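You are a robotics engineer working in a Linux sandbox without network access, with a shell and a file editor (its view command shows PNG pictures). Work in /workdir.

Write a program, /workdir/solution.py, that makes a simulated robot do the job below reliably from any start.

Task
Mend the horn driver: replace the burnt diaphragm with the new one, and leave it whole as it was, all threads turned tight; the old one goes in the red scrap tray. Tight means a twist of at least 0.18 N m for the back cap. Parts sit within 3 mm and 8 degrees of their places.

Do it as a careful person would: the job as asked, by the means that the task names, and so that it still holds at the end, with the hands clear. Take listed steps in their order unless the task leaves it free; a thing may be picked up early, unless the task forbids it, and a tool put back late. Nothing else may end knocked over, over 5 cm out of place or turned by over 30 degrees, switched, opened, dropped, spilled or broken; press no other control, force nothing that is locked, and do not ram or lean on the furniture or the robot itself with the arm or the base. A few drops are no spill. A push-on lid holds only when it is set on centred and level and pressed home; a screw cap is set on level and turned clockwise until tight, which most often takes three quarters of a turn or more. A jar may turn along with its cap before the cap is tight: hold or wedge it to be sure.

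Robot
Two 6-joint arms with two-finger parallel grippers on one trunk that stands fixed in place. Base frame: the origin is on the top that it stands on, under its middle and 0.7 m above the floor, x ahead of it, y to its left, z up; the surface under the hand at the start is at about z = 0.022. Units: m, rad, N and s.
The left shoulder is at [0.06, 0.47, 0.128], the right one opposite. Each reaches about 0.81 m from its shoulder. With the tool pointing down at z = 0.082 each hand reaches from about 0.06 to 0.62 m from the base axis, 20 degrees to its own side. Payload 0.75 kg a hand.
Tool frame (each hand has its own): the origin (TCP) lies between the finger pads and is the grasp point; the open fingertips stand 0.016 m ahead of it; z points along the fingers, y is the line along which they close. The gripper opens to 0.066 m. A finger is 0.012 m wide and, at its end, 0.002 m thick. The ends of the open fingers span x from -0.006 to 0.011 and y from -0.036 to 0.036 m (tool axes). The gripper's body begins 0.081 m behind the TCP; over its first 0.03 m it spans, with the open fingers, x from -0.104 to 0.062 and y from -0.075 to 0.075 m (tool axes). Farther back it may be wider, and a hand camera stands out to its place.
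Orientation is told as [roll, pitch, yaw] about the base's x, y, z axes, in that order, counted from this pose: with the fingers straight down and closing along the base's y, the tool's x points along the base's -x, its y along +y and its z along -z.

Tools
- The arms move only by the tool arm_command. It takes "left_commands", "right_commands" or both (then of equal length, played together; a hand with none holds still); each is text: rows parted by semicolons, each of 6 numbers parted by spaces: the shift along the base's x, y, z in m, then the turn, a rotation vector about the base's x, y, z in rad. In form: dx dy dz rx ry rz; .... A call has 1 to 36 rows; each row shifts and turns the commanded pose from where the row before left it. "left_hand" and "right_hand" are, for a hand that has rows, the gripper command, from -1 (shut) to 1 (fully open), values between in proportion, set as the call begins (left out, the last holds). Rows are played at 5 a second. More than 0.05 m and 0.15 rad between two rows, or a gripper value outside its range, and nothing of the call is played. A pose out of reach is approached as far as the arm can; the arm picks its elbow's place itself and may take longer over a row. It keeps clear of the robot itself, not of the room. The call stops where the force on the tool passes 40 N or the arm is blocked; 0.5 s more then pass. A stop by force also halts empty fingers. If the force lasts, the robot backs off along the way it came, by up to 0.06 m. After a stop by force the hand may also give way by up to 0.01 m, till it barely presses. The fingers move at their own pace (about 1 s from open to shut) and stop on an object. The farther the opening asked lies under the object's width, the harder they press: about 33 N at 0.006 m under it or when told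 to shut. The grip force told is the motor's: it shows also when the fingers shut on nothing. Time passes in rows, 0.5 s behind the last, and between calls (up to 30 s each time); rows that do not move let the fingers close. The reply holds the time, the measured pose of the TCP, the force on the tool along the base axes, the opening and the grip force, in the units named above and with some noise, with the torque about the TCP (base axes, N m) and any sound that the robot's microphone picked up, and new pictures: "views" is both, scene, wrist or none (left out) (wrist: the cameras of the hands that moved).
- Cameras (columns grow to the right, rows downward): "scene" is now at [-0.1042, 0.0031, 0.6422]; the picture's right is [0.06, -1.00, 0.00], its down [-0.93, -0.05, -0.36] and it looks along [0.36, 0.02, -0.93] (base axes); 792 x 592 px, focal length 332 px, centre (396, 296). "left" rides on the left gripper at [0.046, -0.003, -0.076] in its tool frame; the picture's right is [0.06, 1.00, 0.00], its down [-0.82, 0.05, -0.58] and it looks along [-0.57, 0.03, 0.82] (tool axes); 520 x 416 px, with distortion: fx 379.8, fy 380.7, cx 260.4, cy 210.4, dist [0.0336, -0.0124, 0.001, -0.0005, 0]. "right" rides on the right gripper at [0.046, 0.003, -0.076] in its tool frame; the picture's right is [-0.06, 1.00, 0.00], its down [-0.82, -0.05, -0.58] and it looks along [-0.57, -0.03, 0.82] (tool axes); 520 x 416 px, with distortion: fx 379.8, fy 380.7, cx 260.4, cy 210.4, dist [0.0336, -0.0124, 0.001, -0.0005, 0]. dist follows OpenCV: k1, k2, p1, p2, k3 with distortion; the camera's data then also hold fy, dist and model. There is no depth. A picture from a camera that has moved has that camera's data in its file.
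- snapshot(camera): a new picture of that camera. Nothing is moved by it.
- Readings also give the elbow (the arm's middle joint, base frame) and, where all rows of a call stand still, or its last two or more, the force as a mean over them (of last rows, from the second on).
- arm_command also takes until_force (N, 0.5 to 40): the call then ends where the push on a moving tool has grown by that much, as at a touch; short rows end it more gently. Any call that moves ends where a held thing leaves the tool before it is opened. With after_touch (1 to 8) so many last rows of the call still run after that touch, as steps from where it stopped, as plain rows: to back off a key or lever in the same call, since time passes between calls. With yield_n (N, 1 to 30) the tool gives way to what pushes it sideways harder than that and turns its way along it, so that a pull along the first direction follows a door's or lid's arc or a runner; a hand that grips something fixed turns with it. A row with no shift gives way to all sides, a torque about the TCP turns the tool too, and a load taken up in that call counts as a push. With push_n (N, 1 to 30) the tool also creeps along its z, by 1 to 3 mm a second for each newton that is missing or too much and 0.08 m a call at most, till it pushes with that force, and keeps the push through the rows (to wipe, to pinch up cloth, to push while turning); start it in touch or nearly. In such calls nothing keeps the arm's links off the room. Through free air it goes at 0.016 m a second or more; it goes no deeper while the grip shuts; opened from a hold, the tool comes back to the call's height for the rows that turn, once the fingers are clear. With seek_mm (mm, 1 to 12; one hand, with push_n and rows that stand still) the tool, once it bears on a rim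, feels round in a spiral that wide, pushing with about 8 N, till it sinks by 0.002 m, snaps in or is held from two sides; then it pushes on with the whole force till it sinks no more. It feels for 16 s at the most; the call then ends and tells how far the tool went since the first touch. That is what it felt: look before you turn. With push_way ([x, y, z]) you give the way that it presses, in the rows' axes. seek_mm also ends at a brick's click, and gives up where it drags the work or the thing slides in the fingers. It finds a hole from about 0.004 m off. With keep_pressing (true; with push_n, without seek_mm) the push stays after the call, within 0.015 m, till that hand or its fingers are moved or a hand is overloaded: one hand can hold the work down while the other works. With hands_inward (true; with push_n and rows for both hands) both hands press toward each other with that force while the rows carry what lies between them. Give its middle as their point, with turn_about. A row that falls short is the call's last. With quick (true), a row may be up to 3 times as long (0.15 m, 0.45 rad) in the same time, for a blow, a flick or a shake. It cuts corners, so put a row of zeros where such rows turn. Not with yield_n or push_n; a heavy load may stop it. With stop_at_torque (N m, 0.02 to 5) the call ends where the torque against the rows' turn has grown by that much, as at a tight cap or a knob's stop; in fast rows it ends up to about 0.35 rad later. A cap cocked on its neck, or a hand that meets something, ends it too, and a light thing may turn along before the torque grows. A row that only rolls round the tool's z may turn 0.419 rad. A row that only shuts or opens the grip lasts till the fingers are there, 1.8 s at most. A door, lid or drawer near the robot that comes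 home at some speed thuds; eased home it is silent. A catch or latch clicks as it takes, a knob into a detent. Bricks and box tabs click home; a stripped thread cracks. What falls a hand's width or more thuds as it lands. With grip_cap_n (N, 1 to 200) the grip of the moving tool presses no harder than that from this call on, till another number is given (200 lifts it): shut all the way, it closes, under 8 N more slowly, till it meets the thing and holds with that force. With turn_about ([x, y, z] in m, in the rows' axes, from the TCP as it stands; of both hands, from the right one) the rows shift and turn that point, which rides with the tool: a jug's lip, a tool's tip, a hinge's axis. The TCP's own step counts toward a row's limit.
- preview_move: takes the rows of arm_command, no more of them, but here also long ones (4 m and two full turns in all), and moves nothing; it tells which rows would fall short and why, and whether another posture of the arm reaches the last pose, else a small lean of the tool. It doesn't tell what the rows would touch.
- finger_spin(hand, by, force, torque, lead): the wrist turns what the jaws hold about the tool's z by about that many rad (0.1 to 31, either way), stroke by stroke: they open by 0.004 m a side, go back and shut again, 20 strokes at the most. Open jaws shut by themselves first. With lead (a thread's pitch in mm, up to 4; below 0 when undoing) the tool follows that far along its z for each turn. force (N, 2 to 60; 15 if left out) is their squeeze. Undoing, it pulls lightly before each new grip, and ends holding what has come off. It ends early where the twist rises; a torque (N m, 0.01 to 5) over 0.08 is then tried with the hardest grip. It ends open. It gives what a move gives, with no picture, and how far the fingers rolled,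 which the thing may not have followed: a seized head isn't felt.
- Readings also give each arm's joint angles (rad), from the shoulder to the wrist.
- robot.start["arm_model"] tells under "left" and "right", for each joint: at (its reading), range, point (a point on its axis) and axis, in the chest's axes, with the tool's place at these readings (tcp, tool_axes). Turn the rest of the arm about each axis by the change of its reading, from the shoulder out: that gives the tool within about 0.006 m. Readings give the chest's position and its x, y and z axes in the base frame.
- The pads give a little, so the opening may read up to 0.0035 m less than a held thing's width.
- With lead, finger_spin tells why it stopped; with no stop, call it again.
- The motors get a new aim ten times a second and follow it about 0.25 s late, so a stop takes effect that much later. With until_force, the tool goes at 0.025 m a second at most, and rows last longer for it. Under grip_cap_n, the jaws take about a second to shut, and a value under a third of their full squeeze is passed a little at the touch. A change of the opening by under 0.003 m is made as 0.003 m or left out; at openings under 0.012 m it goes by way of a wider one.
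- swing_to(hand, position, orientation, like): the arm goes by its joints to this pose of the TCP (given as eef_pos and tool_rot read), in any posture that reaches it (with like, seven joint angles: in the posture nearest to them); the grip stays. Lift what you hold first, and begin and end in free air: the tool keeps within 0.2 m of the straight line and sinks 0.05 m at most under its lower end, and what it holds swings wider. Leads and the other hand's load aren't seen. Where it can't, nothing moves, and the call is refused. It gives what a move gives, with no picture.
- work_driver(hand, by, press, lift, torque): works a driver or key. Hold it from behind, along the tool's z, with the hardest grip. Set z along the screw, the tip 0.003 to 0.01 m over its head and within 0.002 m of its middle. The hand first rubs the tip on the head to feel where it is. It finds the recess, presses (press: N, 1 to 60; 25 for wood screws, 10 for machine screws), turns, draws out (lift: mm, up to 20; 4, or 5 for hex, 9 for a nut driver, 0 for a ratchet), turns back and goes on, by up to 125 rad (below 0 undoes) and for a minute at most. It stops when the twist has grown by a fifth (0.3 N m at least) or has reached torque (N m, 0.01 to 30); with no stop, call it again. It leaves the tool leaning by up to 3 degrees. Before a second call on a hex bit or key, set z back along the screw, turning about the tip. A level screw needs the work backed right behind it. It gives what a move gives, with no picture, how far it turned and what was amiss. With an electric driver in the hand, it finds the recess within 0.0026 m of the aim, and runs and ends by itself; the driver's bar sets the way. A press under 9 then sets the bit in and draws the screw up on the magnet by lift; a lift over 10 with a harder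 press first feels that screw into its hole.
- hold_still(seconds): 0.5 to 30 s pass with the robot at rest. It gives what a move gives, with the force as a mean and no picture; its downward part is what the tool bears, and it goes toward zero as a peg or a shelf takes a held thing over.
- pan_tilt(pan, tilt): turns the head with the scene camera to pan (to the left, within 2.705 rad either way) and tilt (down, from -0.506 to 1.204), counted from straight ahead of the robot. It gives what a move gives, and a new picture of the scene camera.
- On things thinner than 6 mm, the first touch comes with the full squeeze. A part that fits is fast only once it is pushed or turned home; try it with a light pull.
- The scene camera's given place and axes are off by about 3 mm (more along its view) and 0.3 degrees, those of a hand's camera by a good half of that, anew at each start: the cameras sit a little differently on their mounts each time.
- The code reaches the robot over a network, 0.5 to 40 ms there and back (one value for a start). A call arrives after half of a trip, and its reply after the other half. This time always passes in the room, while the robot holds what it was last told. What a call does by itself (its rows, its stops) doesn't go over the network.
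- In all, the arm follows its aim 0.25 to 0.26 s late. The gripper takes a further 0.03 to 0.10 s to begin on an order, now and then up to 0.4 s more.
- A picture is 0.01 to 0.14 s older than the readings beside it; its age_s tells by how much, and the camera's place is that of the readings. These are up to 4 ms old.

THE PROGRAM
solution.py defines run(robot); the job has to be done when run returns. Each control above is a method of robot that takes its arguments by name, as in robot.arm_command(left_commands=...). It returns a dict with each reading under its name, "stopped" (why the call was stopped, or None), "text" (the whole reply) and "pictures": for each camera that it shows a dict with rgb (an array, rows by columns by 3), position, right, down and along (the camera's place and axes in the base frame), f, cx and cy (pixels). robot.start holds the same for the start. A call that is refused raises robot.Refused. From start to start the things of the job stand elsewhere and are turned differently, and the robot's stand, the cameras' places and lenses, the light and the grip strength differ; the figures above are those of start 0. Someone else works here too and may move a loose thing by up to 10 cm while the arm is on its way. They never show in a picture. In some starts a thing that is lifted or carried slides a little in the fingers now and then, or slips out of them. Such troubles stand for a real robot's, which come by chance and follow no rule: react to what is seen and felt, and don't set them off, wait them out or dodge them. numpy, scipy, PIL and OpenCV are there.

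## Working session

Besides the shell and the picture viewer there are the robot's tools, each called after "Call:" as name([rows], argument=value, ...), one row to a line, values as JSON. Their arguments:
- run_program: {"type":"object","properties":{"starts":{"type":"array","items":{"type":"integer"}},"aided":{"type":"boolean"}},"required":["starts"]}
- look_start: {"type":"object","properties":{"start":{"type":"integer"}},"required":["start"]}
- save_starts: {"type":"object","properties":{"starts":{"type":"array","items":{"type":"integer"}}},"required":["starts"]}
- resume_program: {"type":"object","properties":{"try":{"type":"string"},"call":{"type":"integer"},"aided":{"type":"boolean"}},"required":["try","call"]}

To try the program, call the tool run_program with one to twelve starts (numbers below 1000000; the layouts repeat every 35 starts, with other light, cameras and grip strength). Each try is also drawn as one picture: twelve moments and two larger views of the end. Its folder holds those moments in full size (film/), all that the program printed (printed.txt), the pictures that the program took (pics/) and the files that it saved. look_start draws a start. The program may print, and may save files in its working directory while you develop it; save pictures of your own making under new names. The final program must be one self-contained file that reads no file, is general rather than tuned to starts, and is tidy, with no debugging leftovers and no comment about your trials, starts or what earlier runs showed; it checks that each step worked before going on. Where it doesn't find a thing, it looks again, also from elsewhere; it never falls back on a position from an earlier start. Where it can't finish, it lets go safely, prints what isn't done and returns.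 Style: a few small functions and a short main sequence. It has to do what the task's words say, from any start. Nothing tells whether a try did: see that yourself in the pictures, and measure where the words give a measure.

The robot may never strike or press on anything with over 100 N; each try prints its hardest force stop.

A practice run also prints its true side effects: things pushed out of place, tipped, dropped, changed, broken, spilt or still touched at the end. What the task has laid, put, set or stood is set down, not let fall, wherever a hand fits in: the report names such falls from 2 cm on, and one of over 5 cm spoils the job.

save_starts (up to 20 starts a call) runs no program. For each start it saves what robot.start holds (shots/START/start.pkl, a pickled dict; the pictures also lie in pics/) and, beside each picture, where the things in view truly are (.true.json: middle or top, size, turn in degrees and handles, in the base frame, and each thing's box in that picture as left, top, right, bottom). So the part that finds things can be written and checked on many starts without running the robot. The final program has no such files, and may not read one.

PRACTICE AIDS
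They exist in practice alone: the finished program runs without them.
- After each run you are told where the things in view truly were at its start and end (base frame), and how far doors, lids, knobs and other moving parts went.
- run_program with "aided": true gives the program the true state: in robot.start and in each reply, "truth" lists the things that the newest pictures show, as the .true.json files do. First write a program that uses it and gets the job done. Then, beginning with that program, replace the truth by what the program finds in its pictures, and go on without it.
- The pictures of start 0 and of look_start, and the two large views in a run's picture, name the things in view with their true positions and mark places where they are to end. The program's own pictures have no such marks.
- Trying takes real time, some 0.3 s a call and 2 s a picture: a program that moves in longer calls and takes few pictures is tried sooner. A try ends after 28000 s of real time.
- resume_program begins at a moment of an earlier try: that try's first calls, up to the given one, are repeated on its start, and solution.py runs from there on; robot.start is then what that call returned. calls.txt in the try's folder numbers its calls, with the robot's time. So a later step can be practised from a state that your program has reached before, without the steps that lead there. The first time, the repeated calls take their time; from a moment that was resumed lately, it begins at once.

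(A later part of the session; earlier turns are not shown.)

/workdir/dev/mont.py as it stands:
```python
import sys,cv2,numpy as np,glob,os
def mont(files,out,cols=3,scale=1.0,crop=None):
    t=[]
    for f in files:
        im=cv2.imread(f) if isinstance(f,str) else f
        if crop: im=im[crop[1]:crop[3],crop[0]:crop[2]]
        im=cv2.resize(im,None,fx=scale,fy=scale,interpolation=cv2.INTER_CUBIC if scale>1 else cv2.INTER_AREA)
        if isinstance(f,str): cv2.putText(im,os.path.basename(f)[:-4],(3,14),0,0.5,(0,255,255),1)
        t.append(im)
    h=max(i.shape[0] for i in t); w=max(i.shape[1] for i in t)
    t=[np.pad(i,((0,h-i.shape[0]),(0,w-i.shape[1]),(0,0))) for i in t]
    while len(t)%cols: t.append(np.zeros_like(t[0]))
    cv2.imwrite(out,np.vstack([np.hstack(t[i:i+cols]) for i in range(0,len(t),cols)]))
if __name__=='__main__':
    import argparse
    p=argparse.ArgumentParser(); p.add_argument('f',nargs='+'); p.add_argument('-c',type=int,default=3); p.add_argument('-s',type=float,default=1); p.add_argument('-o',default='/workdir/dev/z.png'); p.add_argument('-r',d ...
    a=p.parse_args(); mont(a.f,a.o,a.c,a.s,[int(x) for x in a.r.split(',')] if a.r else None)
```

```bash
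cd /workdir; ls; wc -l src/*; cat src/5_job.py
```

```text
dev
pics
runs
shots
solution.py
src
start0
  203 src/1_vision.py
  100 src/2_things.py
  158 src/3_arm.py
   51 src/4_scene.py
  209 src/5_job.py
   76 src/9_debug.py
  797 total


# ---------------------------------------------------------------- the job

PITCH = 0.002
STROKE = 5.2
CAP_FREE = CAP.seat + 0.006     # height of the cap's rim when its thread has run out
TIGHT = 0.25                    # twist to finish with, N m


def grip_pose(part, pose, yaw, above=0.0):
    side, height = part.grip
    return upright(*pose[:3, 3], yaw) @ frame((side, 0, height + above)) @ DOWN


class Job:
    def __init__(self, robot):
        self.robot = robot
        self.left, self.right = Arm(robot, "left"), Arm(robot, "right")
        self.driver = self.tray = self.wood = None
        self.stack = [BURNT, RING, CAP]     # what sits on the driver
        self.lying = {}                     # loose parts and their poses
        self.held = None                    # pose of the part in hand, in the tool's frame

    def survey(self):
        """Clear the view and find the driver, the scrap tray and the free bench."""
        self.left.park()
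        self.right.park()
        view = View(self.robot.pan_tilt(pan=0.0, tilt=1.2)["pictures"]["scene"])
        plate = find_box(view, BLUE, (0.05, 0.065), 0.0129)
        dot = max((0, np.pi), key=lambda a: sample(view.layers[RED], view.pixels(carried(plate @ upright(yaw=a), RED_DOT))).max())
        driver, match = fit(view, driver_edges(eye_in(view, plate @ upright(yaw=dot))), plate @ upright(yaw=dot), [0.005, 0.005, 0, 0, 0, 0.1], (3, 2))
        log('scene driver', ps(driver), match)
        self.driver, self.tray = driver, find_box(view, RED, (0.055, 0.055), 0.025)
        self.wood = bare_wood(view)
        return view

    def see_driver(self, arm, reach=0.004, tilt=0.003, holding=None):
        """Take a wrist picture and correct the arm's readings by the driver in it."""
        view = arm.look()
        shown = view.hidden.copy()
        if holding:
            view.hide(carried(arm.pose @ self.held, cylinder(holding.radius + 0.001, 0, holding.height - 0.014 * (holding is CAP))))
        top = (0.031, 0.082) if CAP in self.stack else (0.025, 0.054 + 0.01 * len(self.stack))
        seen, match = fit_driver(view, self.driver, reach, top, tilt)
        if match < 0.5:
            raise Trouble("the driver is not where it was")
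        arm.correct(seen, self.driver)
        view.pose, view.hidden = self.driver @ inv(seen) @ view.pose, shown
        return view

    def over_driver(self, arm):
        arm.go_over(self.driver @ upright(z=0.165, yaw=arm.easy_yaw(self.driver) - yaw_of(self.driver)) @ DOWN, 0.16)
        return self.see_driver(arm, 0.025, 0.1)

    def see(self, view, part, pose, reach=0.004, **slack):
        pose, match = fit_part(view, part, pose, reach, **slack)
        if match < 0.55:
            raise Trouble(f"the {part.name} is not where it should be")
        return pose

    def take_cap(self, arm, yaw, height):
        """Grip the cap on the driver's axis; tells the height of its rim."""
        height = self.see(self.see_driver(arm), CAP, self.driver @ upright(z=height))[2, 3]
        arm.settle(grip_pose(CAP, self.driver @ upright(z=height), yaw))
        arm.grip(0.03)
        return height

    def unscrew(self):
        arm = self.right
        self.over_driver(arm)
        arm.roll(-STROKE / 2)
        yaw, height = arm.yaw(), CAP.seat
        arm.settle(grip_pose(CAP, self.driver @ upright(z=height), yaw, 0.025), 3)
        for _ in range(8):
            height = self.take_cap(arm, yaw, height)
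            left = (CAP_FREE - height) / PITCH * 2 * np.pi + 2
            angle = min(left, STROKE)
            arm.roll(angle)
            arm.grip(OPEN)
            if left <= STROKE:
                arm.lift(0.02)
                arm.roll(STROKE / 2 - angle)
                return
            arm.roll(-angle)
        raise Trouble("the back cap does not come loose")

    def pick(self, part):
        """Grip a part and lift it clear; tells by which arm."""
        on_driver = part in self.stack
        pose = self.driver @ upright(z=CAP_FREE if part is CAP else part.seat) if on_driver else self.lying[part]
        arm = self.left if pose[1, 3] > self.driver[1, 3] + 0.07 else self.right
        for above, reach in ((0.06, 0.025), (0.02, 0.005), (0, 0.003)):
            goal = grip_pose(part, pose, arm.work_yaw(pose, part is not CAP), above)
            arm.go_over(goal, 0.15) if above else arm.settle(goal)
            if on_driver:
                self.see(self.see_driver(arm, reach, 0.1 if above > 0.03 else 0.003), part, pose)
            else:
                pose = self.see(arm.look(), part, pose, reach, depth=0.01, tilt=0.04)
        arm.settle(grip_pose(part, pose, arm.work_yaw(pose, part is not CAP)))
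        arm.grip(0.03)
        if abs(arm.width - part.width) > 0.004:
            raise Trouble(f"missed the {part.name}")
        self.held = inv(arm.pose) @ pose
        arm.lift(PIN_TOP + 0.015 - pose[2, 3] if on_driver else 0.03)
        self.lying.pop(part, None)
        if on_driver:
            self.stack.remove(part)
        self.check_hold(arm, part, arm.look())
        return arm

    def check_hold(self, arm, part, view):
        self.held = inv(arm.pose) @ self.see(view, part, arm.pose @ self.held, 0.006, tilt=0.04)

    def carry(self, arm, part, place, yaw):
        """Bring the part's underside to a place, level, with the hand at this yaw."""
        turn = yaw + yaw_of(arm.pose @ self.held) - arm.yaw()
        goal = upright(*place, turn) @ inv(self.held)
        arm.go_over(goal, goal[2, 3] - place[2] + PIN_TOP + 0.018)

    def set_down(self, arm, part, place):
        yaw = arm.work_yaw(frame(place))
        self.carry(arm, part, place + (0, 0, 0.03), yaw)
        self.check_hold(arm, part, arm.look())
        pose = placed(arm.pose @ self.held, place)
        arm.move(frame((0, 0, -0.001)) @ pose @ inv(self.held))
        arm.grip(0.06)
        arm.lift(0.035)
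        arm.grip(OPEN)
        self.lying[part] = self.see(arm.look(), part, pose, 0.01, depth=0.01, tilt=0.04)

    def set_aside(self, arm, part):
        free = self.wood.copy()
        for other, pose in self.lying.items():
            free &= norm(BENCH - pose[:2, 3], axis=-1) > other.radius
        room = np.minimum(distance_transform_edt(np.pad(free, 1))[1:-1, 1:-1] * CELL, 0.058)
        wish = self.driver[:2, 3] + (0.1, 0.03 * arm.outward)
        spot = BENCH.reshape(-1, 2)[(room - 0.1 * norm(BENCH - wish, axis=-1)).argmax()]
        log('spot', spot)
        self.set_down(arm, part, np.r_[spot, 0])

    def scrap(self, arm, part):
        self.set_down(arm, part, np.r_[self.tray[:2, 3], 0.004])
        arm.park()

    def seat(self, arm, part):
        """Line the part up over the neck, lower it and let go."""
        now = yaw_of(arm.pose @ self.held) - arm.yaw() + arm.work_yaw(self.driver)
        turn = now + wrapped(yaw_of(self.driver) - now, part.period) if part.period else now
        target = upright(*self.driver[:2, 3], CAP_FREE if part is CAP else part.seat, turn)

        def tool(z):
            return placed(target, (*target[:2, 3], z)) @ inv(self.held)

        arm.go_over(tool(0.1), 0.12)
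        self.check_hold(arm, part, self.see_driver(arm, 0.025, 0.1, part))
        for _ in range(5):
            arm.settle(tool(PIN_TOP + 0.006))
            self.check_hold(arm, part, self.see_driver(arm, holding=part))
            miss = gap(tool(PIN_TOP + 0.006), arm.pose)
            log('   LINEUP', mm(gap(target, arm.pose @ self.held)))
            if norm(gap(target, arm.pose @ self.held)[:2]) < 0.0008 and abs(miss[5]) < 0.02:
                break
        arm.move(tool(target[2, 3] - 0.001), 0.003)
        self.check_hold(arm, part, self.see_driver(arm, holding=part))
        log('   DOWN', mm(gap(target, arm.pose @ self.held)))
        arm.grip(OPEN)
        self.stack.append(part)
        arm.lift(0.025)
        pose = self.see(self.see_driver(arm), part, target, tilt=0.05)
        log('   SEATED', mm(gap(target, pose)))
        if part is NEW:
            arm.park()

    def tighten(self):
        arm = self.right
        arm.roll(STROKE / 2 - arm.wrist(arm.pose))
        yaw, height = arm.yaw(), CAP_FREE
        for _ in range(8):
            height = self.take_cap(arm, yaw, height)
            free = np.clip((height - CAP.seat) / PITCH * 2 * np.pi - 1.5, 0, STROKE)
            log('   CAP', height, free)
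            arm.bear(0.002)
            if free > 0.3:
                arm.roll(-free, -free / (2 * np.pi) * PITCH)
            if free < STROKE - 1:
                for k in range(int((STROKE - free) / 0.08)):
                    arm.send([np.r_[0, 0, 0, arm.aim[:, 2] * 0.08], STILL, STILL, STILL])
                    if abs(_S['rec'][-1][3]['right_moment'][2]) > 0.45: break
                arm.bear(-0.002)
                arm.grip(OPEN); self.see(self.see_driver(arm), CAP, self.driver @ upright(z=CAP.seat))
                return
            arm.bear(-0.002)
            arm.grip(OPEN)
            arm.roll(free)


def run(robot):
    job = Job(robot)
    try:
        view = job.survey()
        job.lying[NEW] = upright(*next(likely_places(view, NEW))[0], 0.005)
        job.unscrew()
        for part, put in ((CAP, job.set_aside), (RING, job.set_aside), (BURNT, job.scrap), (NEW, job.seat), (RING, job.seat), (CAP, job.seat)):
            put(job.pick(part), part)
        job.tighten()
        job.right.park()
    except Trouble as trouble:
        print("Not done:", trouble)
```

```bash
cd /workdir; cat src/1_vision.py src/2_things.py
```

```text
"""Replace a horn driver's diaphragm: cap off, clamp ring off, swap, ring on, cap tight."""
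from dataclasses import dataclass
from itertools import product
from typing import Callable

import cv2
import numpy as np
from numpy.linalg import inv, norm
from scipy.ndimage import distance_transform_edt, gaussian_filter, map_coordinates
from scipy.spatial.transform import Rotation

GREY, BLUE, RED, STRIPE, ANY = range(5)


class Trouble(Exception):
    """A step did not work."""


# ---------------------------------------------------------------- poses (4 x 4 matrices)

def frame(place=(0, 0, 0), turn=(0, 0, 0)):
    pose = np.eye(4)
    pose[:3, :3], pose[:3, 3] = Rotation.from_rotvec(turn).as_matrix(), place
    return pose


def upright(x=0.0, y=0.0, z=0.0, yaw=0.0):
    return frame((x, y, z), (0, 0, yaw))


def placed(pose, place):
    pose = pose.copy()
    pose[:3, 3] = place
    return pose


def carried(pose, points):
    return np.asarray(points)[..., :3] @ pose[:3, :3].T + pose[:3, 3]


def gap(goal, pose):
    """Shift and turn that lead from pose to goal."""
    return np.r_[goal[:3, 3] - pose[:3, 3], Rotation.from_matrix(goal[:3, :3] @ pose[:3, :3].T).as_rotvec()]


def yaw_of(pose):
    return np.arctan2(-pose[0, 1], pose[1, 1])


def wrapped(angle, period=2 * np.pi):
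    return (angle + period / 2) % period - period / 2


DOWN = frame(turn=(0, np.pi, 0))


# ---------------------------------------------------------------- pictures

class View:
    """A picture with its camera; `pose` is where the camera is."""

    def __init__(self, picture):
        self.pose = np.eye(4)
        self.pose[:3, :3] = Rotation.from_matrix(np.array([picture[k] for k in ("right", "down", "along")]).T).as_matrix()
        self.pose[:3, 3] = picture["position"]
        self.focal = np.array([picture["f"], picture.get("fy", picture["f"])])
        self.centre = np.array([picture["cx"], picture["cy"]])
        self.distortion = picture.get("dist", [0] * 5)
        self.rgb = picture["rgb"] / np.percentile(picture["rgb"], 70)
        self.colours = red, green, blue = [gaussian_filter(self.rgb[..., k], 0.7) for k in range(3)]
        grey = (red + green + blue) / 3
        self.layers = grey, 2 * (blue - red), 2 * (red - green)
        self.hidden = np.zeros(grey.shape, np.uint8)

    def pixels(self, points):
        local = carried(inv(self.pose), points)
        x, y = np.moveaxis(local[..., :2] / np.maximum(local[..., 2:], 0.005), -1, 0)
        k1, k2, p1, p2, _ = self.distortion
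        r = np.minimum(x * x + y * y, 2)
        scale = 1 + r * (k1 + r * k2)
        bent = x * scale + 2 * p1 * x * y + p2 * (r + 2 * x * x), y * scale + p1 * (r + 2 * y * y) + 2 * p2 * x * y
        return np.stack(bent, -1) * self.focal + self.centre

    def hide(self, points):
        hull = cv2.convexHull(np.round(self.pixels(points)).astype(np.int32))
        cv2.fillConvexPoly(self.hidden, hull, 1)
        cv2.polylines(self.hidden, [hull], True, 1, 5)


def sample(image, pixels, outside=np.nan):
    return map_coordinates(image, [pixels[..., 1], pixels[..., 0]], order=1, cval=outside)


# An edge model has one row per point: place, direction, colour layer. The layer is higher to the left.

def circle(radius, z, layer=GREY, sign=1, at=(0, 0), n=60):
    a = np.linspace(0, 2 * np.pi, n, endpoint=False)
    return np.c_[at[0] + radius * np.cos(a), at[1] + radius * np.sin(a), np.full(n, z),
                 -sign * np.sin(a), sign * np.cos(a), np.zeros(n), np.full(n, layer)]


def path(corners, layer=GREY, n=16):
    corners = np.array(corners, float)
    return np.vstack([np.c_[a + np.linspace(0.1, 0.9, n)[:, None] * (b - a), np.tile((b - a) / norm(b - a), (n, 1)),
                            np.full(n, layer)] for a, b in zip(corners, corners[1:])])


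def box(x0, x1, y0, y1, z, layer, n):
    return path([(x1, y0, z), (x1, y1, z), (x0, y1, z), (x0, y0, z), (x1, y0, z)], layer, n)


def cylinder(radius, low, high):
    return np.vstack([circle(radius, low), circle(radius, high)])


def outline(radius, low, high, eye, layer, sign):
    """A cylinder's silhouette: the foot on the side of the eye, the top on the other."""
    edges = circle(radius, high, layer, sign)
    edges[edges[:, :2] @ eye[:2] > radius ** 2, 2] = low
    return edges


def far_rim(radius, z, eye, layer, sign):
    """That part of a cylinder's top rim below which the wall is out of sight."""
    edges = circle(radius, z, layer, sign, n=80)
    return edges[edges[:, :2] @ eye[:2] < radius ** 2]


def edge_pixels(view, edges, pose):
    at = view.pixels(carried(pose, edges))
    along = view.pixels(carried(pose, edges[:, :3] + 1e-4 * edges[:, 3:6])) - at
    return at, along[:, ::-1] * [1, -1] / norm(along, axis=1, keepdims=True)


def contrast(view, edges, at, normal, spread):
    """Step in brightness across each edge at several trial pixels; NaN where it can't be seen."""
    steps = np.zeros(at.shape[:-1])
    for layer in np.unique(edges[:, 6]).astype(int):
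        k = edges[:, 6] == layer
        here, across = at[k], spread * normal[k, None]
        if layer == ANY:
            steps[k] = norm([sample(c, here + across) - sample(c, here - across) for c in view.colours], axis=0) / 2
        elif layer == STRIPE:
            beside = [sample(view.layers[GREY], here + side * across) for side in (-2.5, 2.5)]
            steps[k] = sample(view.layers[GREY], here) - np.maximum(*beside)
        else:
            steps[k] = sample(view.layers[layer], here + across) - sample(view.layers[layer], here - across)
    return np.where(sample(view.hidden, at, 1) > 0, np.nan, steps)


def best_of(view, edges, pose, trials, spread):
    """Index of the trial (a copy of the edges' points, moved) that matches the picture best."""
    normal = edge_pixels(view, edges, pose)[1]
    steps = contrast(view, edges, view.pixels(carried(pose, trials)), normal, spread)
    return np.nan_to_num(np.clip(steps, -0.3, 0.3)).mean(0).argmax()


def slid_to_match(view, edges, pose, reach):
    """Coarse search in the thing's own plane."""
    step = 2.5 * norm(carried(pose, edges).mean(0) - view.pose[:3, 3]) / view.focal[0]
    row = np.arange(-reach, reach + step, step)
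    shifts = np.stack(np.meshgrid(row, row, [0]), -1).reshape(-1, 3)
    return pose @ frame(shifts[best_of(view, edges, pose, edges[:, None, :3] + shifts, 2.5)])


def spun_to_match(view, edges, pose, period):
    """Coarse search round the thing's own axis."""
    def score(trial):
        at, normal = edge_pixels(view, edges, trial)
        return np.nan_to_num(np.clip(contrast(view, edges, at[:, None], normal, 2), -0.4, 0.4)).sum()
    return max((pose @ upright(yaw=a) for a in np.arange(-period / 2, period / 2, 0.05)), key=score)


def fit(view, edges, pose, slack, reaches=(8, 5, 3, 2)):
    """Pose that lays the edges on the picture, and the share of them that match.

    slack: expected error of the pose given, as shift and turn in the thing's own axes.
    """
    slack, middle = np.array(slack, float), frame((0, 0, edges[:, 2].mean()))
    pivot, back = pose @ middle, inv(middle)

    def posed(x):
        return pivot @ frame(x[:3] * slack[:3], x[3:] * slack[3:]) @ back

    x = np.zeros(6)
    for reach in reaches:
        at, normal = edge_pixels(view, edges, posed(x))
        offsets = np.arange(-reach, reach + 0.1, 0.25)
        steps = contrast(view, edges, at[:, None] + normal[:, None] * offsets[:, None], normal, 1.0)
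        seen = ~np.isnan(steps).any(1)
        peak = np.nan_to_num(steps).argmax(1)
        good = seen & (steps.max(1) > 0.05) & (peak > 0) & (peak < len(offsets) - 1)
        found = (at + normal * offsets[peak, None])[good]

        def misses(x):
            return ((view.pixels(carried(posed(x), edges[good])) - found) * normal[good]).sum(1)

        for _ in range(4):
            miss = misses(x)
            slopes = np.transpose([(misses(x + step) - miss) * 100 for step in np.eye(6) / 100])
            weighted = slopes.T / (1 + (miss / (0.3 * reach)) ** 2)
            x = x - np.linalg.solve(weighted @ slopes + np.eye(6), weighted @ miss + x)
    return posed(x), np.sum(abs(misses(x)) < 1.0) / max(seen.sum(), 0.25 * len(edges))


# ---------------------------------------------------------------- the things
# Origins lie in the middle of the underside; red marks and the thick pin lie toward -y.

PIN_OFFSET, PIN_TOP = 0.0185, 0.071
RED_DOT = circle(0.004, 0.0438, RED, at=(0, -0.0368), n=12)


def driver_edges(eye):
    plate = box(-0.05, 0.05, -0.065, 0.065, 0.0129, BLUE, 30)
    outward = plate[:, [4, 3]] * [1, -1]
    plate[((eye[:2] - plate[:, :2]) * outward).sum(1) > 0, 2] = 0.0009
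    return np.vstack([plate, circle(0.0426, 0.0438, n=100), RED_DOT,
                      *(circle(0.0045, 0.0178, at=(0, y), n=12) for y in (-0.0542, 0.0542))])


def finger_edges(width):
    """Outline of both finger tips, in the tool's frame."""
    tip = np.array([(0.0124, 0.0096, -0.003), (0.008, 0.003, 0.0164), (0.008, 0, 0.0164),
                    (-0.0017, 0, 0.0164), (-0.0052, 0.0002, -0.003)]) + (0, width / 2, 0)
    edges = np.vstack([path(tip[:2]), path(tip[2:])])
    return np.vstack([edges * [1, -1, 1, 1, -1, 1, 1], edges * [1, 1, 1, -1, -1, -1, 1]])


def finger_hulls(width):
    hull = np.array([(0.009, 0, 0.017), (-0.002, 0, 0.017), (0.009, 0.003, 0.017), (-0.015, 0, -0.052),
                     (-0.015, 0.05, -0.052), (0.024, 0.026, -0.052)]) + (0, width / 2, 0)
    return hull, hull * [1, -1, 1]


def cap_edges(eye):
    return np.vstack([circle(0.012, 0.045, STRIPE), outline(0.03, 0, 0.031, eye, GREY, -1)])


def ring_edges(eye):
    return np.vstack([far_rim(0.0235, 0.009, eye, ANY, 1), circle(0.0145, 0.009, ANY)])


def new_edges(eye):
    return np.vstack([far_rim(0.0235, 0.01, eye, BLUE, 1), circle(0.0138, 0.01, BLUE, -1)])


def burnt_edges(eye):
    return np.vstack([far_rim(0.0235, 0.01, eye, ANY, 1), circle(0.0138, 0.01, GREY, -1)])


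def holes(thick, thin, z):
    return np.vstack([circle(thick, z, ANY, at=(0, -PIN_OFFSET), n=14), circle(thin, z, ANY, at=(0, PIN_OFFSET), n=14)])


RING_MARKS = holes(0.0026, 0.0026, 0.009)
DIAPHRAGM_MARKS = np.vstack([holes(0.0026, 0.0018, 0.01),
                             *(box(x - 0.003, x + 0.003, -0.0232, -0.0154, 0.01, RED, 4) for x in (-0.0085, 0.0085))])


@dataclass(eq=False)
class Part:
    name: str
    radius: float
    height: float
    seat: float             # height of its underside when it sits on the driver
    width: float            # where it is gripped
    grip: tuple             # the TCP in its frame: to the side of the camera's opposite, and up
    edges: Callable         # round edges, as seen from a point
    marks: np.ndarray       # edges that show how it is turned
    period: float           # turn after which it looks the same
    colour: tuple           # layer and sign by which it stands out from the bench


CAP = Part("back cap", 0.03, 0.045, 0.045, 0.041, (0, 0.051), cap_edges, np.zeros((0, 7)), 0, (GREY, -1))
RING = Part("clamp ring", 0.0235, 0.009, 0.064, 0.046, (0.0025, 0.018), ring_edges, RING_MARKS, np.pi, (BLUE, -1))
BURNT = Part("burnt diaphragm", 0.0235, 0.01, 0.054, 0.046, (0.0025, 0.018), burnt_edges, DIAPHRAGM_MARKS, 2 * np.pi, (GREY, -1))
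NEW = Part("new diaphragm", 0.0235, 0.01, 0.054, 0.046, (0.0025, 0.018), new_edges, DIAPHRAGM_MARKS, 2 * np.pi, (BLUE, 1))


def eye_in(view, pose):
    return (inv(pose) @ view.pose)[:3, 3]


def fit_part(view, part, pose, reach, tilt=0.02, depth=0.004):
    """Pose of a part that lies within reach of the pose given, and how well it matches."""
    pose = slid_to_match(view, part.edges(eye_in(view, pose)), pose, reach)
    edges = part.edges(eye_in(view, pose))
    pose, match = fit(view, edges, pose, [0.005, 0.005, depth, tilt, tilt, 0])
    if not part.period:
        return pose, match
    pose = spun_to_match(view, part.marks, pose, part.period)
    edges = np.vstack([part.edges(eye_in(view, pose)), part.marks])
    return fit(view, edges, pose, [0.005, 0.005, depth, tilt, tilt, 0.1], (6, 4, 3, 2))


def fit_driver(view, pose, reach, top, tilt):
    """top: radius and height of what stands on the driver's neck."""
    edges, shown = driver_edges(eye_in(view, pose)), view.hidden.copy()
    pose = slid_to_match(view, edges, pose, reach)
    view.hide(carried(pose, cylinder(top[0], 0.045, top[1])))
    result = fit(view, edges, pose, [0.02, 0.02, 0.01, tilt, tilt, 0.1], (12, 8, 5, 3, 2))
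    view.hidden = shown
    return result
```

```bash
cd /workdir; cat src/3_arm.py src/4_scene.py src/9_debug.py; cat dev/lib.py dev/replay.py
```

```text
# ---------------------------------------------------------------- the arms

JOINTS = [0, 1, 3, 4, 5, 6]
FRICTION = np.array([2, 16, 6, 1.5, 3, 1]) / 1000           # how far each joint trails its aim, rad
SCATTER = np.array([0.3, 1.2, 0.7, 0.6, 0.6, 0.15]) / 1000  # error that moving a sticky joint brings, m
WEIGHTS = np.array([1, 1, 0.7, 0.06, 0.06, 0.03])           # what errors of shift and turn count for
OPEN = 0.066
STILL = np.zeros(6)


def split(twist, pace):
    count = int(min(32, 1 + max(norm(twist[:3]) / pace, norm(twist[3:]) / 0.13)))
    return [twist / count] * count


class Arm:
    """One arm. `reading` is the tool's pose by the motors, `pose` the same as corrected by its camera."""

    def __init__(self, robot, side):
        self.robot, self.side = robot, side
        self.model = robot.start["arm_model"][side]
        self.outward = 1 if side == "left" else -1
        self.aim = DOWN[:3, :3]
        self.offset, self.skew = np.zeros(3), np.eye(4)
        self.mount, self.mount_match = np.zeros(3), 0
        self.read(robot.start)

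    def read(self, reply):
        turn = Rotation.from_euler("xyz", reply[self.side + "_tool_rot"]).as_rotvec()
        self.reading = frame(reply[self.side + "_eef_pos"], turn) @ DOWN
        self.angles = np.array(reply[self.side + "_joint angles"])
        self.width = reply[self.side + "_gripper_width"]
        self.stopped = reply["stopped"]

    @property
    def pose(self):
        return placed(self.skew @ self.reading, self.reading[:3, 3] + self.offset)

    def correct(self, seen, true):
        """Learn the readings' error from a thing whose true pose is known."""
        pose = true @ inv(seen) @ self.pose
        self.offset, self.skew = pose[:3, 3] - self.reading[:3, 3], placed(pose @ inv(self.reading), 0)

    def twist_to(self, goal):
        return gap(placed(self.skew.T @ goal, goal[:3, 3] - self.offset), self.reading)

    def send(self, rows, opening=None, **options):
        if opening is not None:
            options[self.side + "_hand"] = 2 * opening / OPEN - 1
        options[self.side + "_commands"] = "; ".join(" ".join(f"{v:.5f}" for v in row) for row in rows)
        self.read(self.robot.arm_command(**options))
        for row in rows:
            self.aim = Rotation.from_rotvec(row[3:]).as_matrix() @ self.aim

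    def jacobian(self):
        pose, axes, points = np.eye(4), [], []
        for j in JOINTS:
            axes.append(pose[:3, :3] @ self.model["axis"][j])
            points.append(carried(pose, self.model["point"][j]))
            pose = frame(points[-1], axes[-1] * (self.angles[j] - self.model["at"][j])) @ frame(-points[-1]) @ pose
        return np.vstack([np.cross(axes, carried(pose, self.model["tcp"]) - points).T, np.transpose(axes)])

    def plan(self, goal):
        """Joint steps toward a pose, leaving out joints that would add more error than they take away."""
        effect, miss = WEIGHTS[:, None] * self.jacobian(), WEIGHTS * self.twist_to(goal)
        plans = [np.linalg.lstsq(effect * used, miss, rcond=None)[0] * used for used in product((0, 1), repeat=6)]
        return min(plans, key=lambda steps: norm(effect @ steps - miss) ** 2 + norm(SCATTER[steps != 0]) ** 2)

    def lead(self, steps):
        """How far the aim must run ahead before these joints follow."""
        return self.jacobian() @ (np.sign(steps) * FRICTION)

    def travel(self, goal):
        """A long straight move. Every move leaves the joints unstrained, so that they don't creep later."""
        turn = self.wrist(goal) - self.wrist(self.pose)
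        if abs(turn) > 2:
            self.roll(turn)
        twist = self.twist_to(goal)
        self.send(split(twist, 0.025))
        self.send([-self.jacobian() @ np.clip(np.linalg.solve(self.jacobian(), twist) / 2, -FRICTION, FRICTION)])

    def move(self, goal, pace=0.005):
        """A short straight move with the joints' friction taken up."""
        steps = self.plan(goal)
        self.send([self.lead(steps), *split(self.jacobian() @ steps, pace), STILL, -self.lead(steps)])

    def settle(self, goal, tries=6):
        """Move, and correct by the readings for as long as that helps."""
        for _ in range(tries):
            if self.plan(goal)[:5].any() or abs(self.twist_to(goal)[5]) > 0.01:
                self.move(goal)

    def roll(self, angle, rise=0.0, pace=0.4, **options):
        """Turn about the wrist's own axis, anticlockwise as seen from above."""
        count = int(abs(angle) / pace) + 1
        self.send([np.r_[-self.aim[:, 2] * rise, -self.aim[:, 2] * angle] / count] * count + [STILL], **options)

    def bear(self, depth):
        """Aim this much lower (or higher), with the joints' friction taken up."""
        shift = np.array([0, 0, -depth, 0, 0, 0])
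        self.send([shift + self.lead(np.linalg.solve(self.jacobian(), shift))])

    def grip(self, opening):
        self.send([STILL] * 4, opening)

    def yaw(self):
        return yaw_of(self.pose)

    def easy_yaw(self, pose):
        """The yaw at which the wrist is in the middle of its range."""
        x, y = pose[:2, 3] - self.model["point"][0][:2]
        return np.arctan2(y, x)

    def wrist(self, pose):
        return wrapped(yaw_of(pose) - self.easy_yaw(pose))

    def work_yaw(self, pose, along=False):
        """A yaw that keeps the gripper's long side toward the robot; along: closing along the pose's y."""
        yaw = self.easy_yaw(pose) - self.outward
        return yaw + wrapped(yaw_of(pose) - yaw, np.pi) if along else yaw

    def lift(self, height):
        self.move(frame((0, 0, height)) @ self.pose)

    def go_over(self, goal, height):
        """Reach a pose from above, crossing the bench with the TCP at this height or higher."""
        height = max(height, goal[2, 3])
        if norm(gap(goal, self.pose)[:2]) > 0.02:
            if self.pose[2, 3] < height - 0.01:
                self.lift(height - self.pose[2, 3])
            self.travel(placed(goal, (*goal[:2, 3], height)))
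        if norm(gap(goal, self.pose)[:3]) > 0.04:
            self.travel(frame((0, 0, 0.01)) @ goal)
        self.settle(goal, 3)

    def park(self):
        """Up and to the side, out of the head's view of the bench."""
        goal = upright(0.17, 0.26 * self.outward, 0.26, -self.outward * np.pi / 2) @ DOWN
        if norm(gap(goal, self.pose)[:3]) > 0.03:
            clear = 0.26 if self.pose[0, 3] > 0.28 else 0.15
            if self.pose[2, 3] < clear - 0.01:
                self.lift(clear - self.pose[2, 3])
            self.travel(goal)

    def look(self):
        """A wrist picture with the fingers masked; their outline tells how the camera sits on its mount."""
        view = View(self.robot.snapshot(camera=self.side)["pictures"][self.side])
        if self.mount_match < 0.9 and self.width > OPEN - 0.001:
            edges = finger_edges(self.width)
            seen, match = fit(view, edges, slid_to_match(view, edges, self.reading, 0.007), [0.004] * 3 + [0] * 3, (10, 6, 3, 2))
            if match > self.mount_match:
                self.mount, self.mount_match = (inv(seen) @ self.reading)[:3, 3], match
        view.pose = self.pose @ frame(self.mount) @ inv(self.reading) @ view.pose
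        for hull in finger_hulls(self.width):
            view.hide(carried(self.pose, hull))
        return view


# ---------------------------------------------------------------- the bench as the head sees it

CELL = 0.002
BENCH = np.stack(np.meshgrid(np.arange(-0.03, 0.33, CELL), np.arange(-0.36, 0.36, CELL), indexing="ij"), -1)
PATCH = np.stack(np.meshgrid(*[np.arange(-50, 51) * CELL] * 2, indexing="ij"), -1)


def plan_of(view, image, z):
    """A picture layer redrawn as a plan of the bench at one height."""
    return sample(image, view.pixels(np.dstack([BENCH, np.full(BENCH.shape[:2], z)])), 0)


def rim_score(plan, distance):
    """How far the plan is higher inside a shape than outside, along most of its rim."""
    bearing = np.arctan2(PATCH[..., 1], PATCH[..., 0])
    scores = []
    for sector in np.arange(8) * np.pi / 4:
        rim = (abs(wrapped(bearing - sector)) < np.pi / 8) & (abs(distance) < 0.008) & (abs(distance) > 0.001)
        inner, outer = rim & (distance < 0), rim & (distance > 0)
        scores.append(cv2.filter2D(plan, -1, inner / inner.sum() - outer / outer.sum()))
    return np.sort(scores, axis=0)[:6].mean(0)


def find_box(view, layer, half, z):
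    """Pose on the bench of the best rectangle of this colour and size."""
    plan, trials = plan_of(view, view.layers[layer], z), []
    for yaw in np.arange(-np.pi / 2, np.pi / 2, 0.15):
        score = rim_score(plan, (abs(PATCH @ upright(yaw=yaw)[:2, :2]) - half).max(-1))
        trials.append((score.max(), *BENCH.reshape(-1, 2)[score.argmax()], yaw))
    _, x, y, yaw = max(trials)
    return upright(x, y, 0, yaw)


def likely_places(view, part, count=3):
    """Where a loose part may lie, the likeliest first."""
    layer, sign = part.colour
    score = rim_score(sign * plan_of(view, view.layers[layer], part.height), norm(PATCH, axis=-1) - part.radius)
    for _ in range(count):
        place = BENCH.reshape(-1, 2)[score.argmax()]
        yield place, score.max()
        score[norm(BENCH - place, axis=-1) < 0.03] = -np.inf


def bare_wood(view):
    """Plan of where the bench top shows its own colour."""
    colour = np.dstack([plan_of(view, gaussian_filter(view.rgb[..., k], 1.5), 0) for k in range(3)]) + 1e-3
    tint = colour / colour.sum(-1, keepdims=True)
    other = norm(tint - np.median(tint, axis=(0, 1)), axis=-1) > 0.035
    return cv2.morphologyEx(other.astype(np.uint8), cv2.MORPH_OPEN, np.ones((7, 7))) == 0


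# ================================================================ debugging harness (not part of the final program)
import pickle as _pk, time as _time
np.set_printoptions(suppress=True, linewidth=220, precision=4)
_S = dict(n=0, k=0, t=0, view=None, im=None, rec=[], truth={})
_f = None
def log(*a):
    global _f
    if _f is None: _f = open('log.txt', 'w')
    print(*a, file=_f, flush=True)
def mm(v): return '[' + ' '.join(f'{1e3*x:.1f}' for x in v) + ']'
def ps(T): return mm(T[:3, 3]) + ' tilt' + mm(T[:2, 2] * np.sign(T[2, 2])) + f' yaw {yaw_of(T):.3f}'
class _Robot:
    def __init__(s, r): s.r = r; s.start = r.start; s.Refused = r.Refused
    def __getattr__(s, name):
        def call(**kw):
            o = getattr(s.r, name)(**kw); _S['n'] += 1; _S['t'] = o.get('clock', _S['t'])
            _S['rec'].append((_S['n'], name, kw, {k: v for k, v in o.items() if k not in ('pictures', 'truth')}))
            extra = [t for t in o['text'].split('\n') if not t.startswith(('left_', 'right_', 'chest', 'head pan', 'clock', 'left joints', 'right joints', 'truth'))]
            if name == 'arm_command':
                h = 'left' if 'left_commands' in kw else 'right'
                rows = np.array([r.split() for r in kw[h + '_commands'].split(';')], float); z = (Rotation.from_euler('xyz', o[h + '_tool_rot']).as_matrix() @ DOWN[:3, :3])[:2, 2]
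                log(f"{_S['n']} {_S['t']:.0f}s {h[0]} d{mm(rows.sum(0))}", *[f'{k[-4:]}={v:.2f}' for k, v in kw.items() if 'commands' not in k], '->', mm(o[h + '_eef_pos']), mm(-z), o[h + '_tool_rot'][2],
                    'F', *o[h + '_contact_force'], 'Mz', o[h + '_moment'][2], 'w', o[h + '_gripper_width'], o[h + '_grip_force'], o['stopped'] or '', *extra)
            elif name != 'snapshot': log(_S['n'], name, kw, o['stopped'], *extra)
            if isinstance(o.get('truth'), list):
                for t in o['truth']:
                    if any(k in t['name'] for k in ('diaphragm', 'back cap', 'clamp', 'magnet')):
                        v = (t.get('centre'), t.get('yaw'), t.get('tilt'))
                        if _S['truth'].get(t['name']) != v: _S['truth'][t['name']] = v; log('      T', t['name'], *v)
            return o
        return call
_view_init = View.__init__
def _vi(self, picture):
    _view_init(self, picture); self.pic = picture; self.n = _S['n']; self.raw = picture['rgb']; self.drawn = None
View.__init__ = _vi
_fit = fit
def fit(view, edges, pose, slack, reaches=(8, 5, 3, 2)):
    out, q = _fit(view, edges, pose, slack, reaches)
    if view.drawn is None: view.drawn = np.ascontiguousarray((255 * (view.raw[:, :, ::-1] / 255) ** .7).astype(np.uint8))
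    at = edge_pixels(view, edges, out)[0]; hid = sample(view.hidden, at, 1) > 0
    for u, h in zip(np.round(at).astype(int), hid):
        if not h and 0 <= u[0] < view.drawn.shape[1] and 0 <= u[1] < view.drawn.shape[0]: view.drawn[u[1], u[0]] = (0, 255, 0)
    cv2.imwrite(f'fit{view.n:03d}.png', view.drawn)
    return out, q
_fp, _fd = fit_part, fit_driver
def fit_part(view, part, pose, *a, **k):
    out, q = _fp(view, part, pose, *a, **k); log(f'   {view.n} see {part.name} q {q:.2f}', ps(out), 'moved', mm(gap(out, pose)[:3]))
    _pk.dump((part.name, view.pic, view.pose, np.packbits(view.hidden), pose, a, k, out, q), open(f'see{view.n:03d}_{part.name[:3]}.pkl', 'wb')); return out, q
def fit_driver(view, pose, *a, **k):
    out, q = _fd(view, pose, *a, **k); log(f'   {view.n} see driver q {q:.2f}', ps(out), 'moved', mm(gap(out, pose)[:3]))
    _pk.dump(('driver', view.pic, view.pose, np.packbits(view.hidden), pose, a, k, out, q), open(f'see{view.n:03d}_dri.pkl', 'wb')); return out, q
def _trace(cls, name):
    f = getattr(cls, name)
    def g(self, *a, **k):
        log('##', name, *[getattr(x, 'name', getattr(x, 'side', '')) for x in a])
        try: return f(self, *a, **k)
        except Trouble as e: log('!! TROUBLE in', name, e); raise
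    setattr(cls, name, g)
if 'Job' in globals():
    for _n in ('survey', 'unscrew', 'pick', 'set_aside', 'scrap', 'seat', 'tighten', 'recover', 'let_go', 'search'):
        if hasattr(Job, _n): _trace(Job, _n)
_settle = Arm.settle
def _st(self, goal, tries=6):
    _settle(self, goal, tries); log('   miss', mm(gap(goal, self.pose)), 'at', mm(self.pose[:3, 3]))
Arm.settle = _st
_park = Arm.park
def _pa(self):
    _park(self)
    if _S['n'] > 20: _pk.dump(self.robot.snapshot(camera='scene')['pictures']['scene'], open(f"scene{_S['n']:03d}.pkl", 'wb'))
Arm.park = _pa
_run = run
def run(robot):
    try: _run(_Robot(robot))
    finally: _pk.dump((robot.start['arm_model'], _S['rec']), open('rec.pkl', 'wb'))
import pickle, glob, numpy as np, cv2, sys, os
sys.path.insert(0,'/workdir/dev')
from mont import mont
np.set_printoptions(suppress=True, linewidth=220, precision=4)
def load(g, files='1234'):
    for k in files:
        for f in glob.glob(f'/workdir/src/{k}_*.py'): exec(compile(open(f).read(), f, 'exec'), g)
def mm(v): return '[' + ' '.join(f'{1e3*x:.1f}' for x in v) + ']'
def see(g, f):
    name,pic,pose,hid,prior,a,k,out,q = pickle.load(open(f,'rb'))
    v = g['View'](pic); v.pose = pose; v.hidden = np.unpackbits(hid)[:v.hidden.size].reshape(v.hidden.shape); v.raw=pic['rgb']
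    return name,v,prior,a,k,out,q
def ortho(g, v, pose, z, half=0.03, px=0.0001):
    r=np.arange(-half,half,px); X,Y=np.meshgrid(r,-r)
    P=g['carried'](pose,np.dstack([X,Y,np.full(X.shape,z)]))
    uv=v.pixels(P).astype(np.float32)
    return cv2.remap(v.raw[:,:,::-1],uv[...,0],uv[...,1],cv2.INTER_CUBIC)
def grid(im, half=0.03, px=0.0001, step=0.005):
    im=im.copy(); o=im.copy()
    for t in np.arange(-half,half,step):
        k=int(round((t+half)/px)); cv2.line(o,(k,0),(k,im.shape[0]),(0,255,0),1); cv2.line(o,(0,k),(im.shape[1],k),(0,255,0),1)
    return cv2.addWeighted(im,0.8,o,0.2,0)
"""replay.py GLOB... : refit saved part sightings with the current code"""
from lib import *
load(globals())
parts={p.name:p for p in (CAP,RING,BURNT,NEW)}
draw='-d' in sys.argv; ims=[]
for pat in [a for a in sys.argv[1:] if a[0]!='-']:
  for f in sorted(glob.glob('/workdir/runs/'+pat)):
    name,v,prior,a,k,out,q=see(globals(),f)
    if name=='driver': o,q2=fit_driver(v,prior,*a,**k); E=driver_edges(eye_in(v,o))
    else:
        p=parts[name]; o,q2=fit_part(v,p,prior,*a,**k); E=np.vstack([p.edges(eye_in(v,o)),p.marks])
    print(f[14:-4],f'q {q:.2f}->{q2:.2f}','moved',mm(gap(o,prior)),'z %.1f'%(o[2,3]*1e3),'dist %.0f'%(1e3*norm(v.pose[:3,3]-o[:3,3])))
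    if draw:
        im=np.ascontiguousarray((255*(v.raw[:,:,::-1]/255)**.7).astype(np.uint8)); at=edge_pixels(v,E,o)[0]
        c=np.clip(at.mean(0),[130,130],[390,286]).astype(int); S=2
        im=cv2.resize(im[c[1]-130:c[1]+130,c[0]-130:c[0]+130],None,fx=S,fy=S,interpolation=cv2.INTER_CUBIC)
        for u,h in zip(at,sample(v.hidden,at,1)>0):
            if not h: cv2.circle(im,tuple(np.round((u-c+130.5)*S-.5).astype(int).tolist()),1,(0,255,0),-1)
        cv2.putText(im,f[14:-4],(3,14),0,0.5,(0,255,255),1); ims.append(im)
if draw: mont(ims[:12],'/workdir/dev/z.png',3 if len(ims)<10 else 4, 1 if len(ims)<10 else .8)
```

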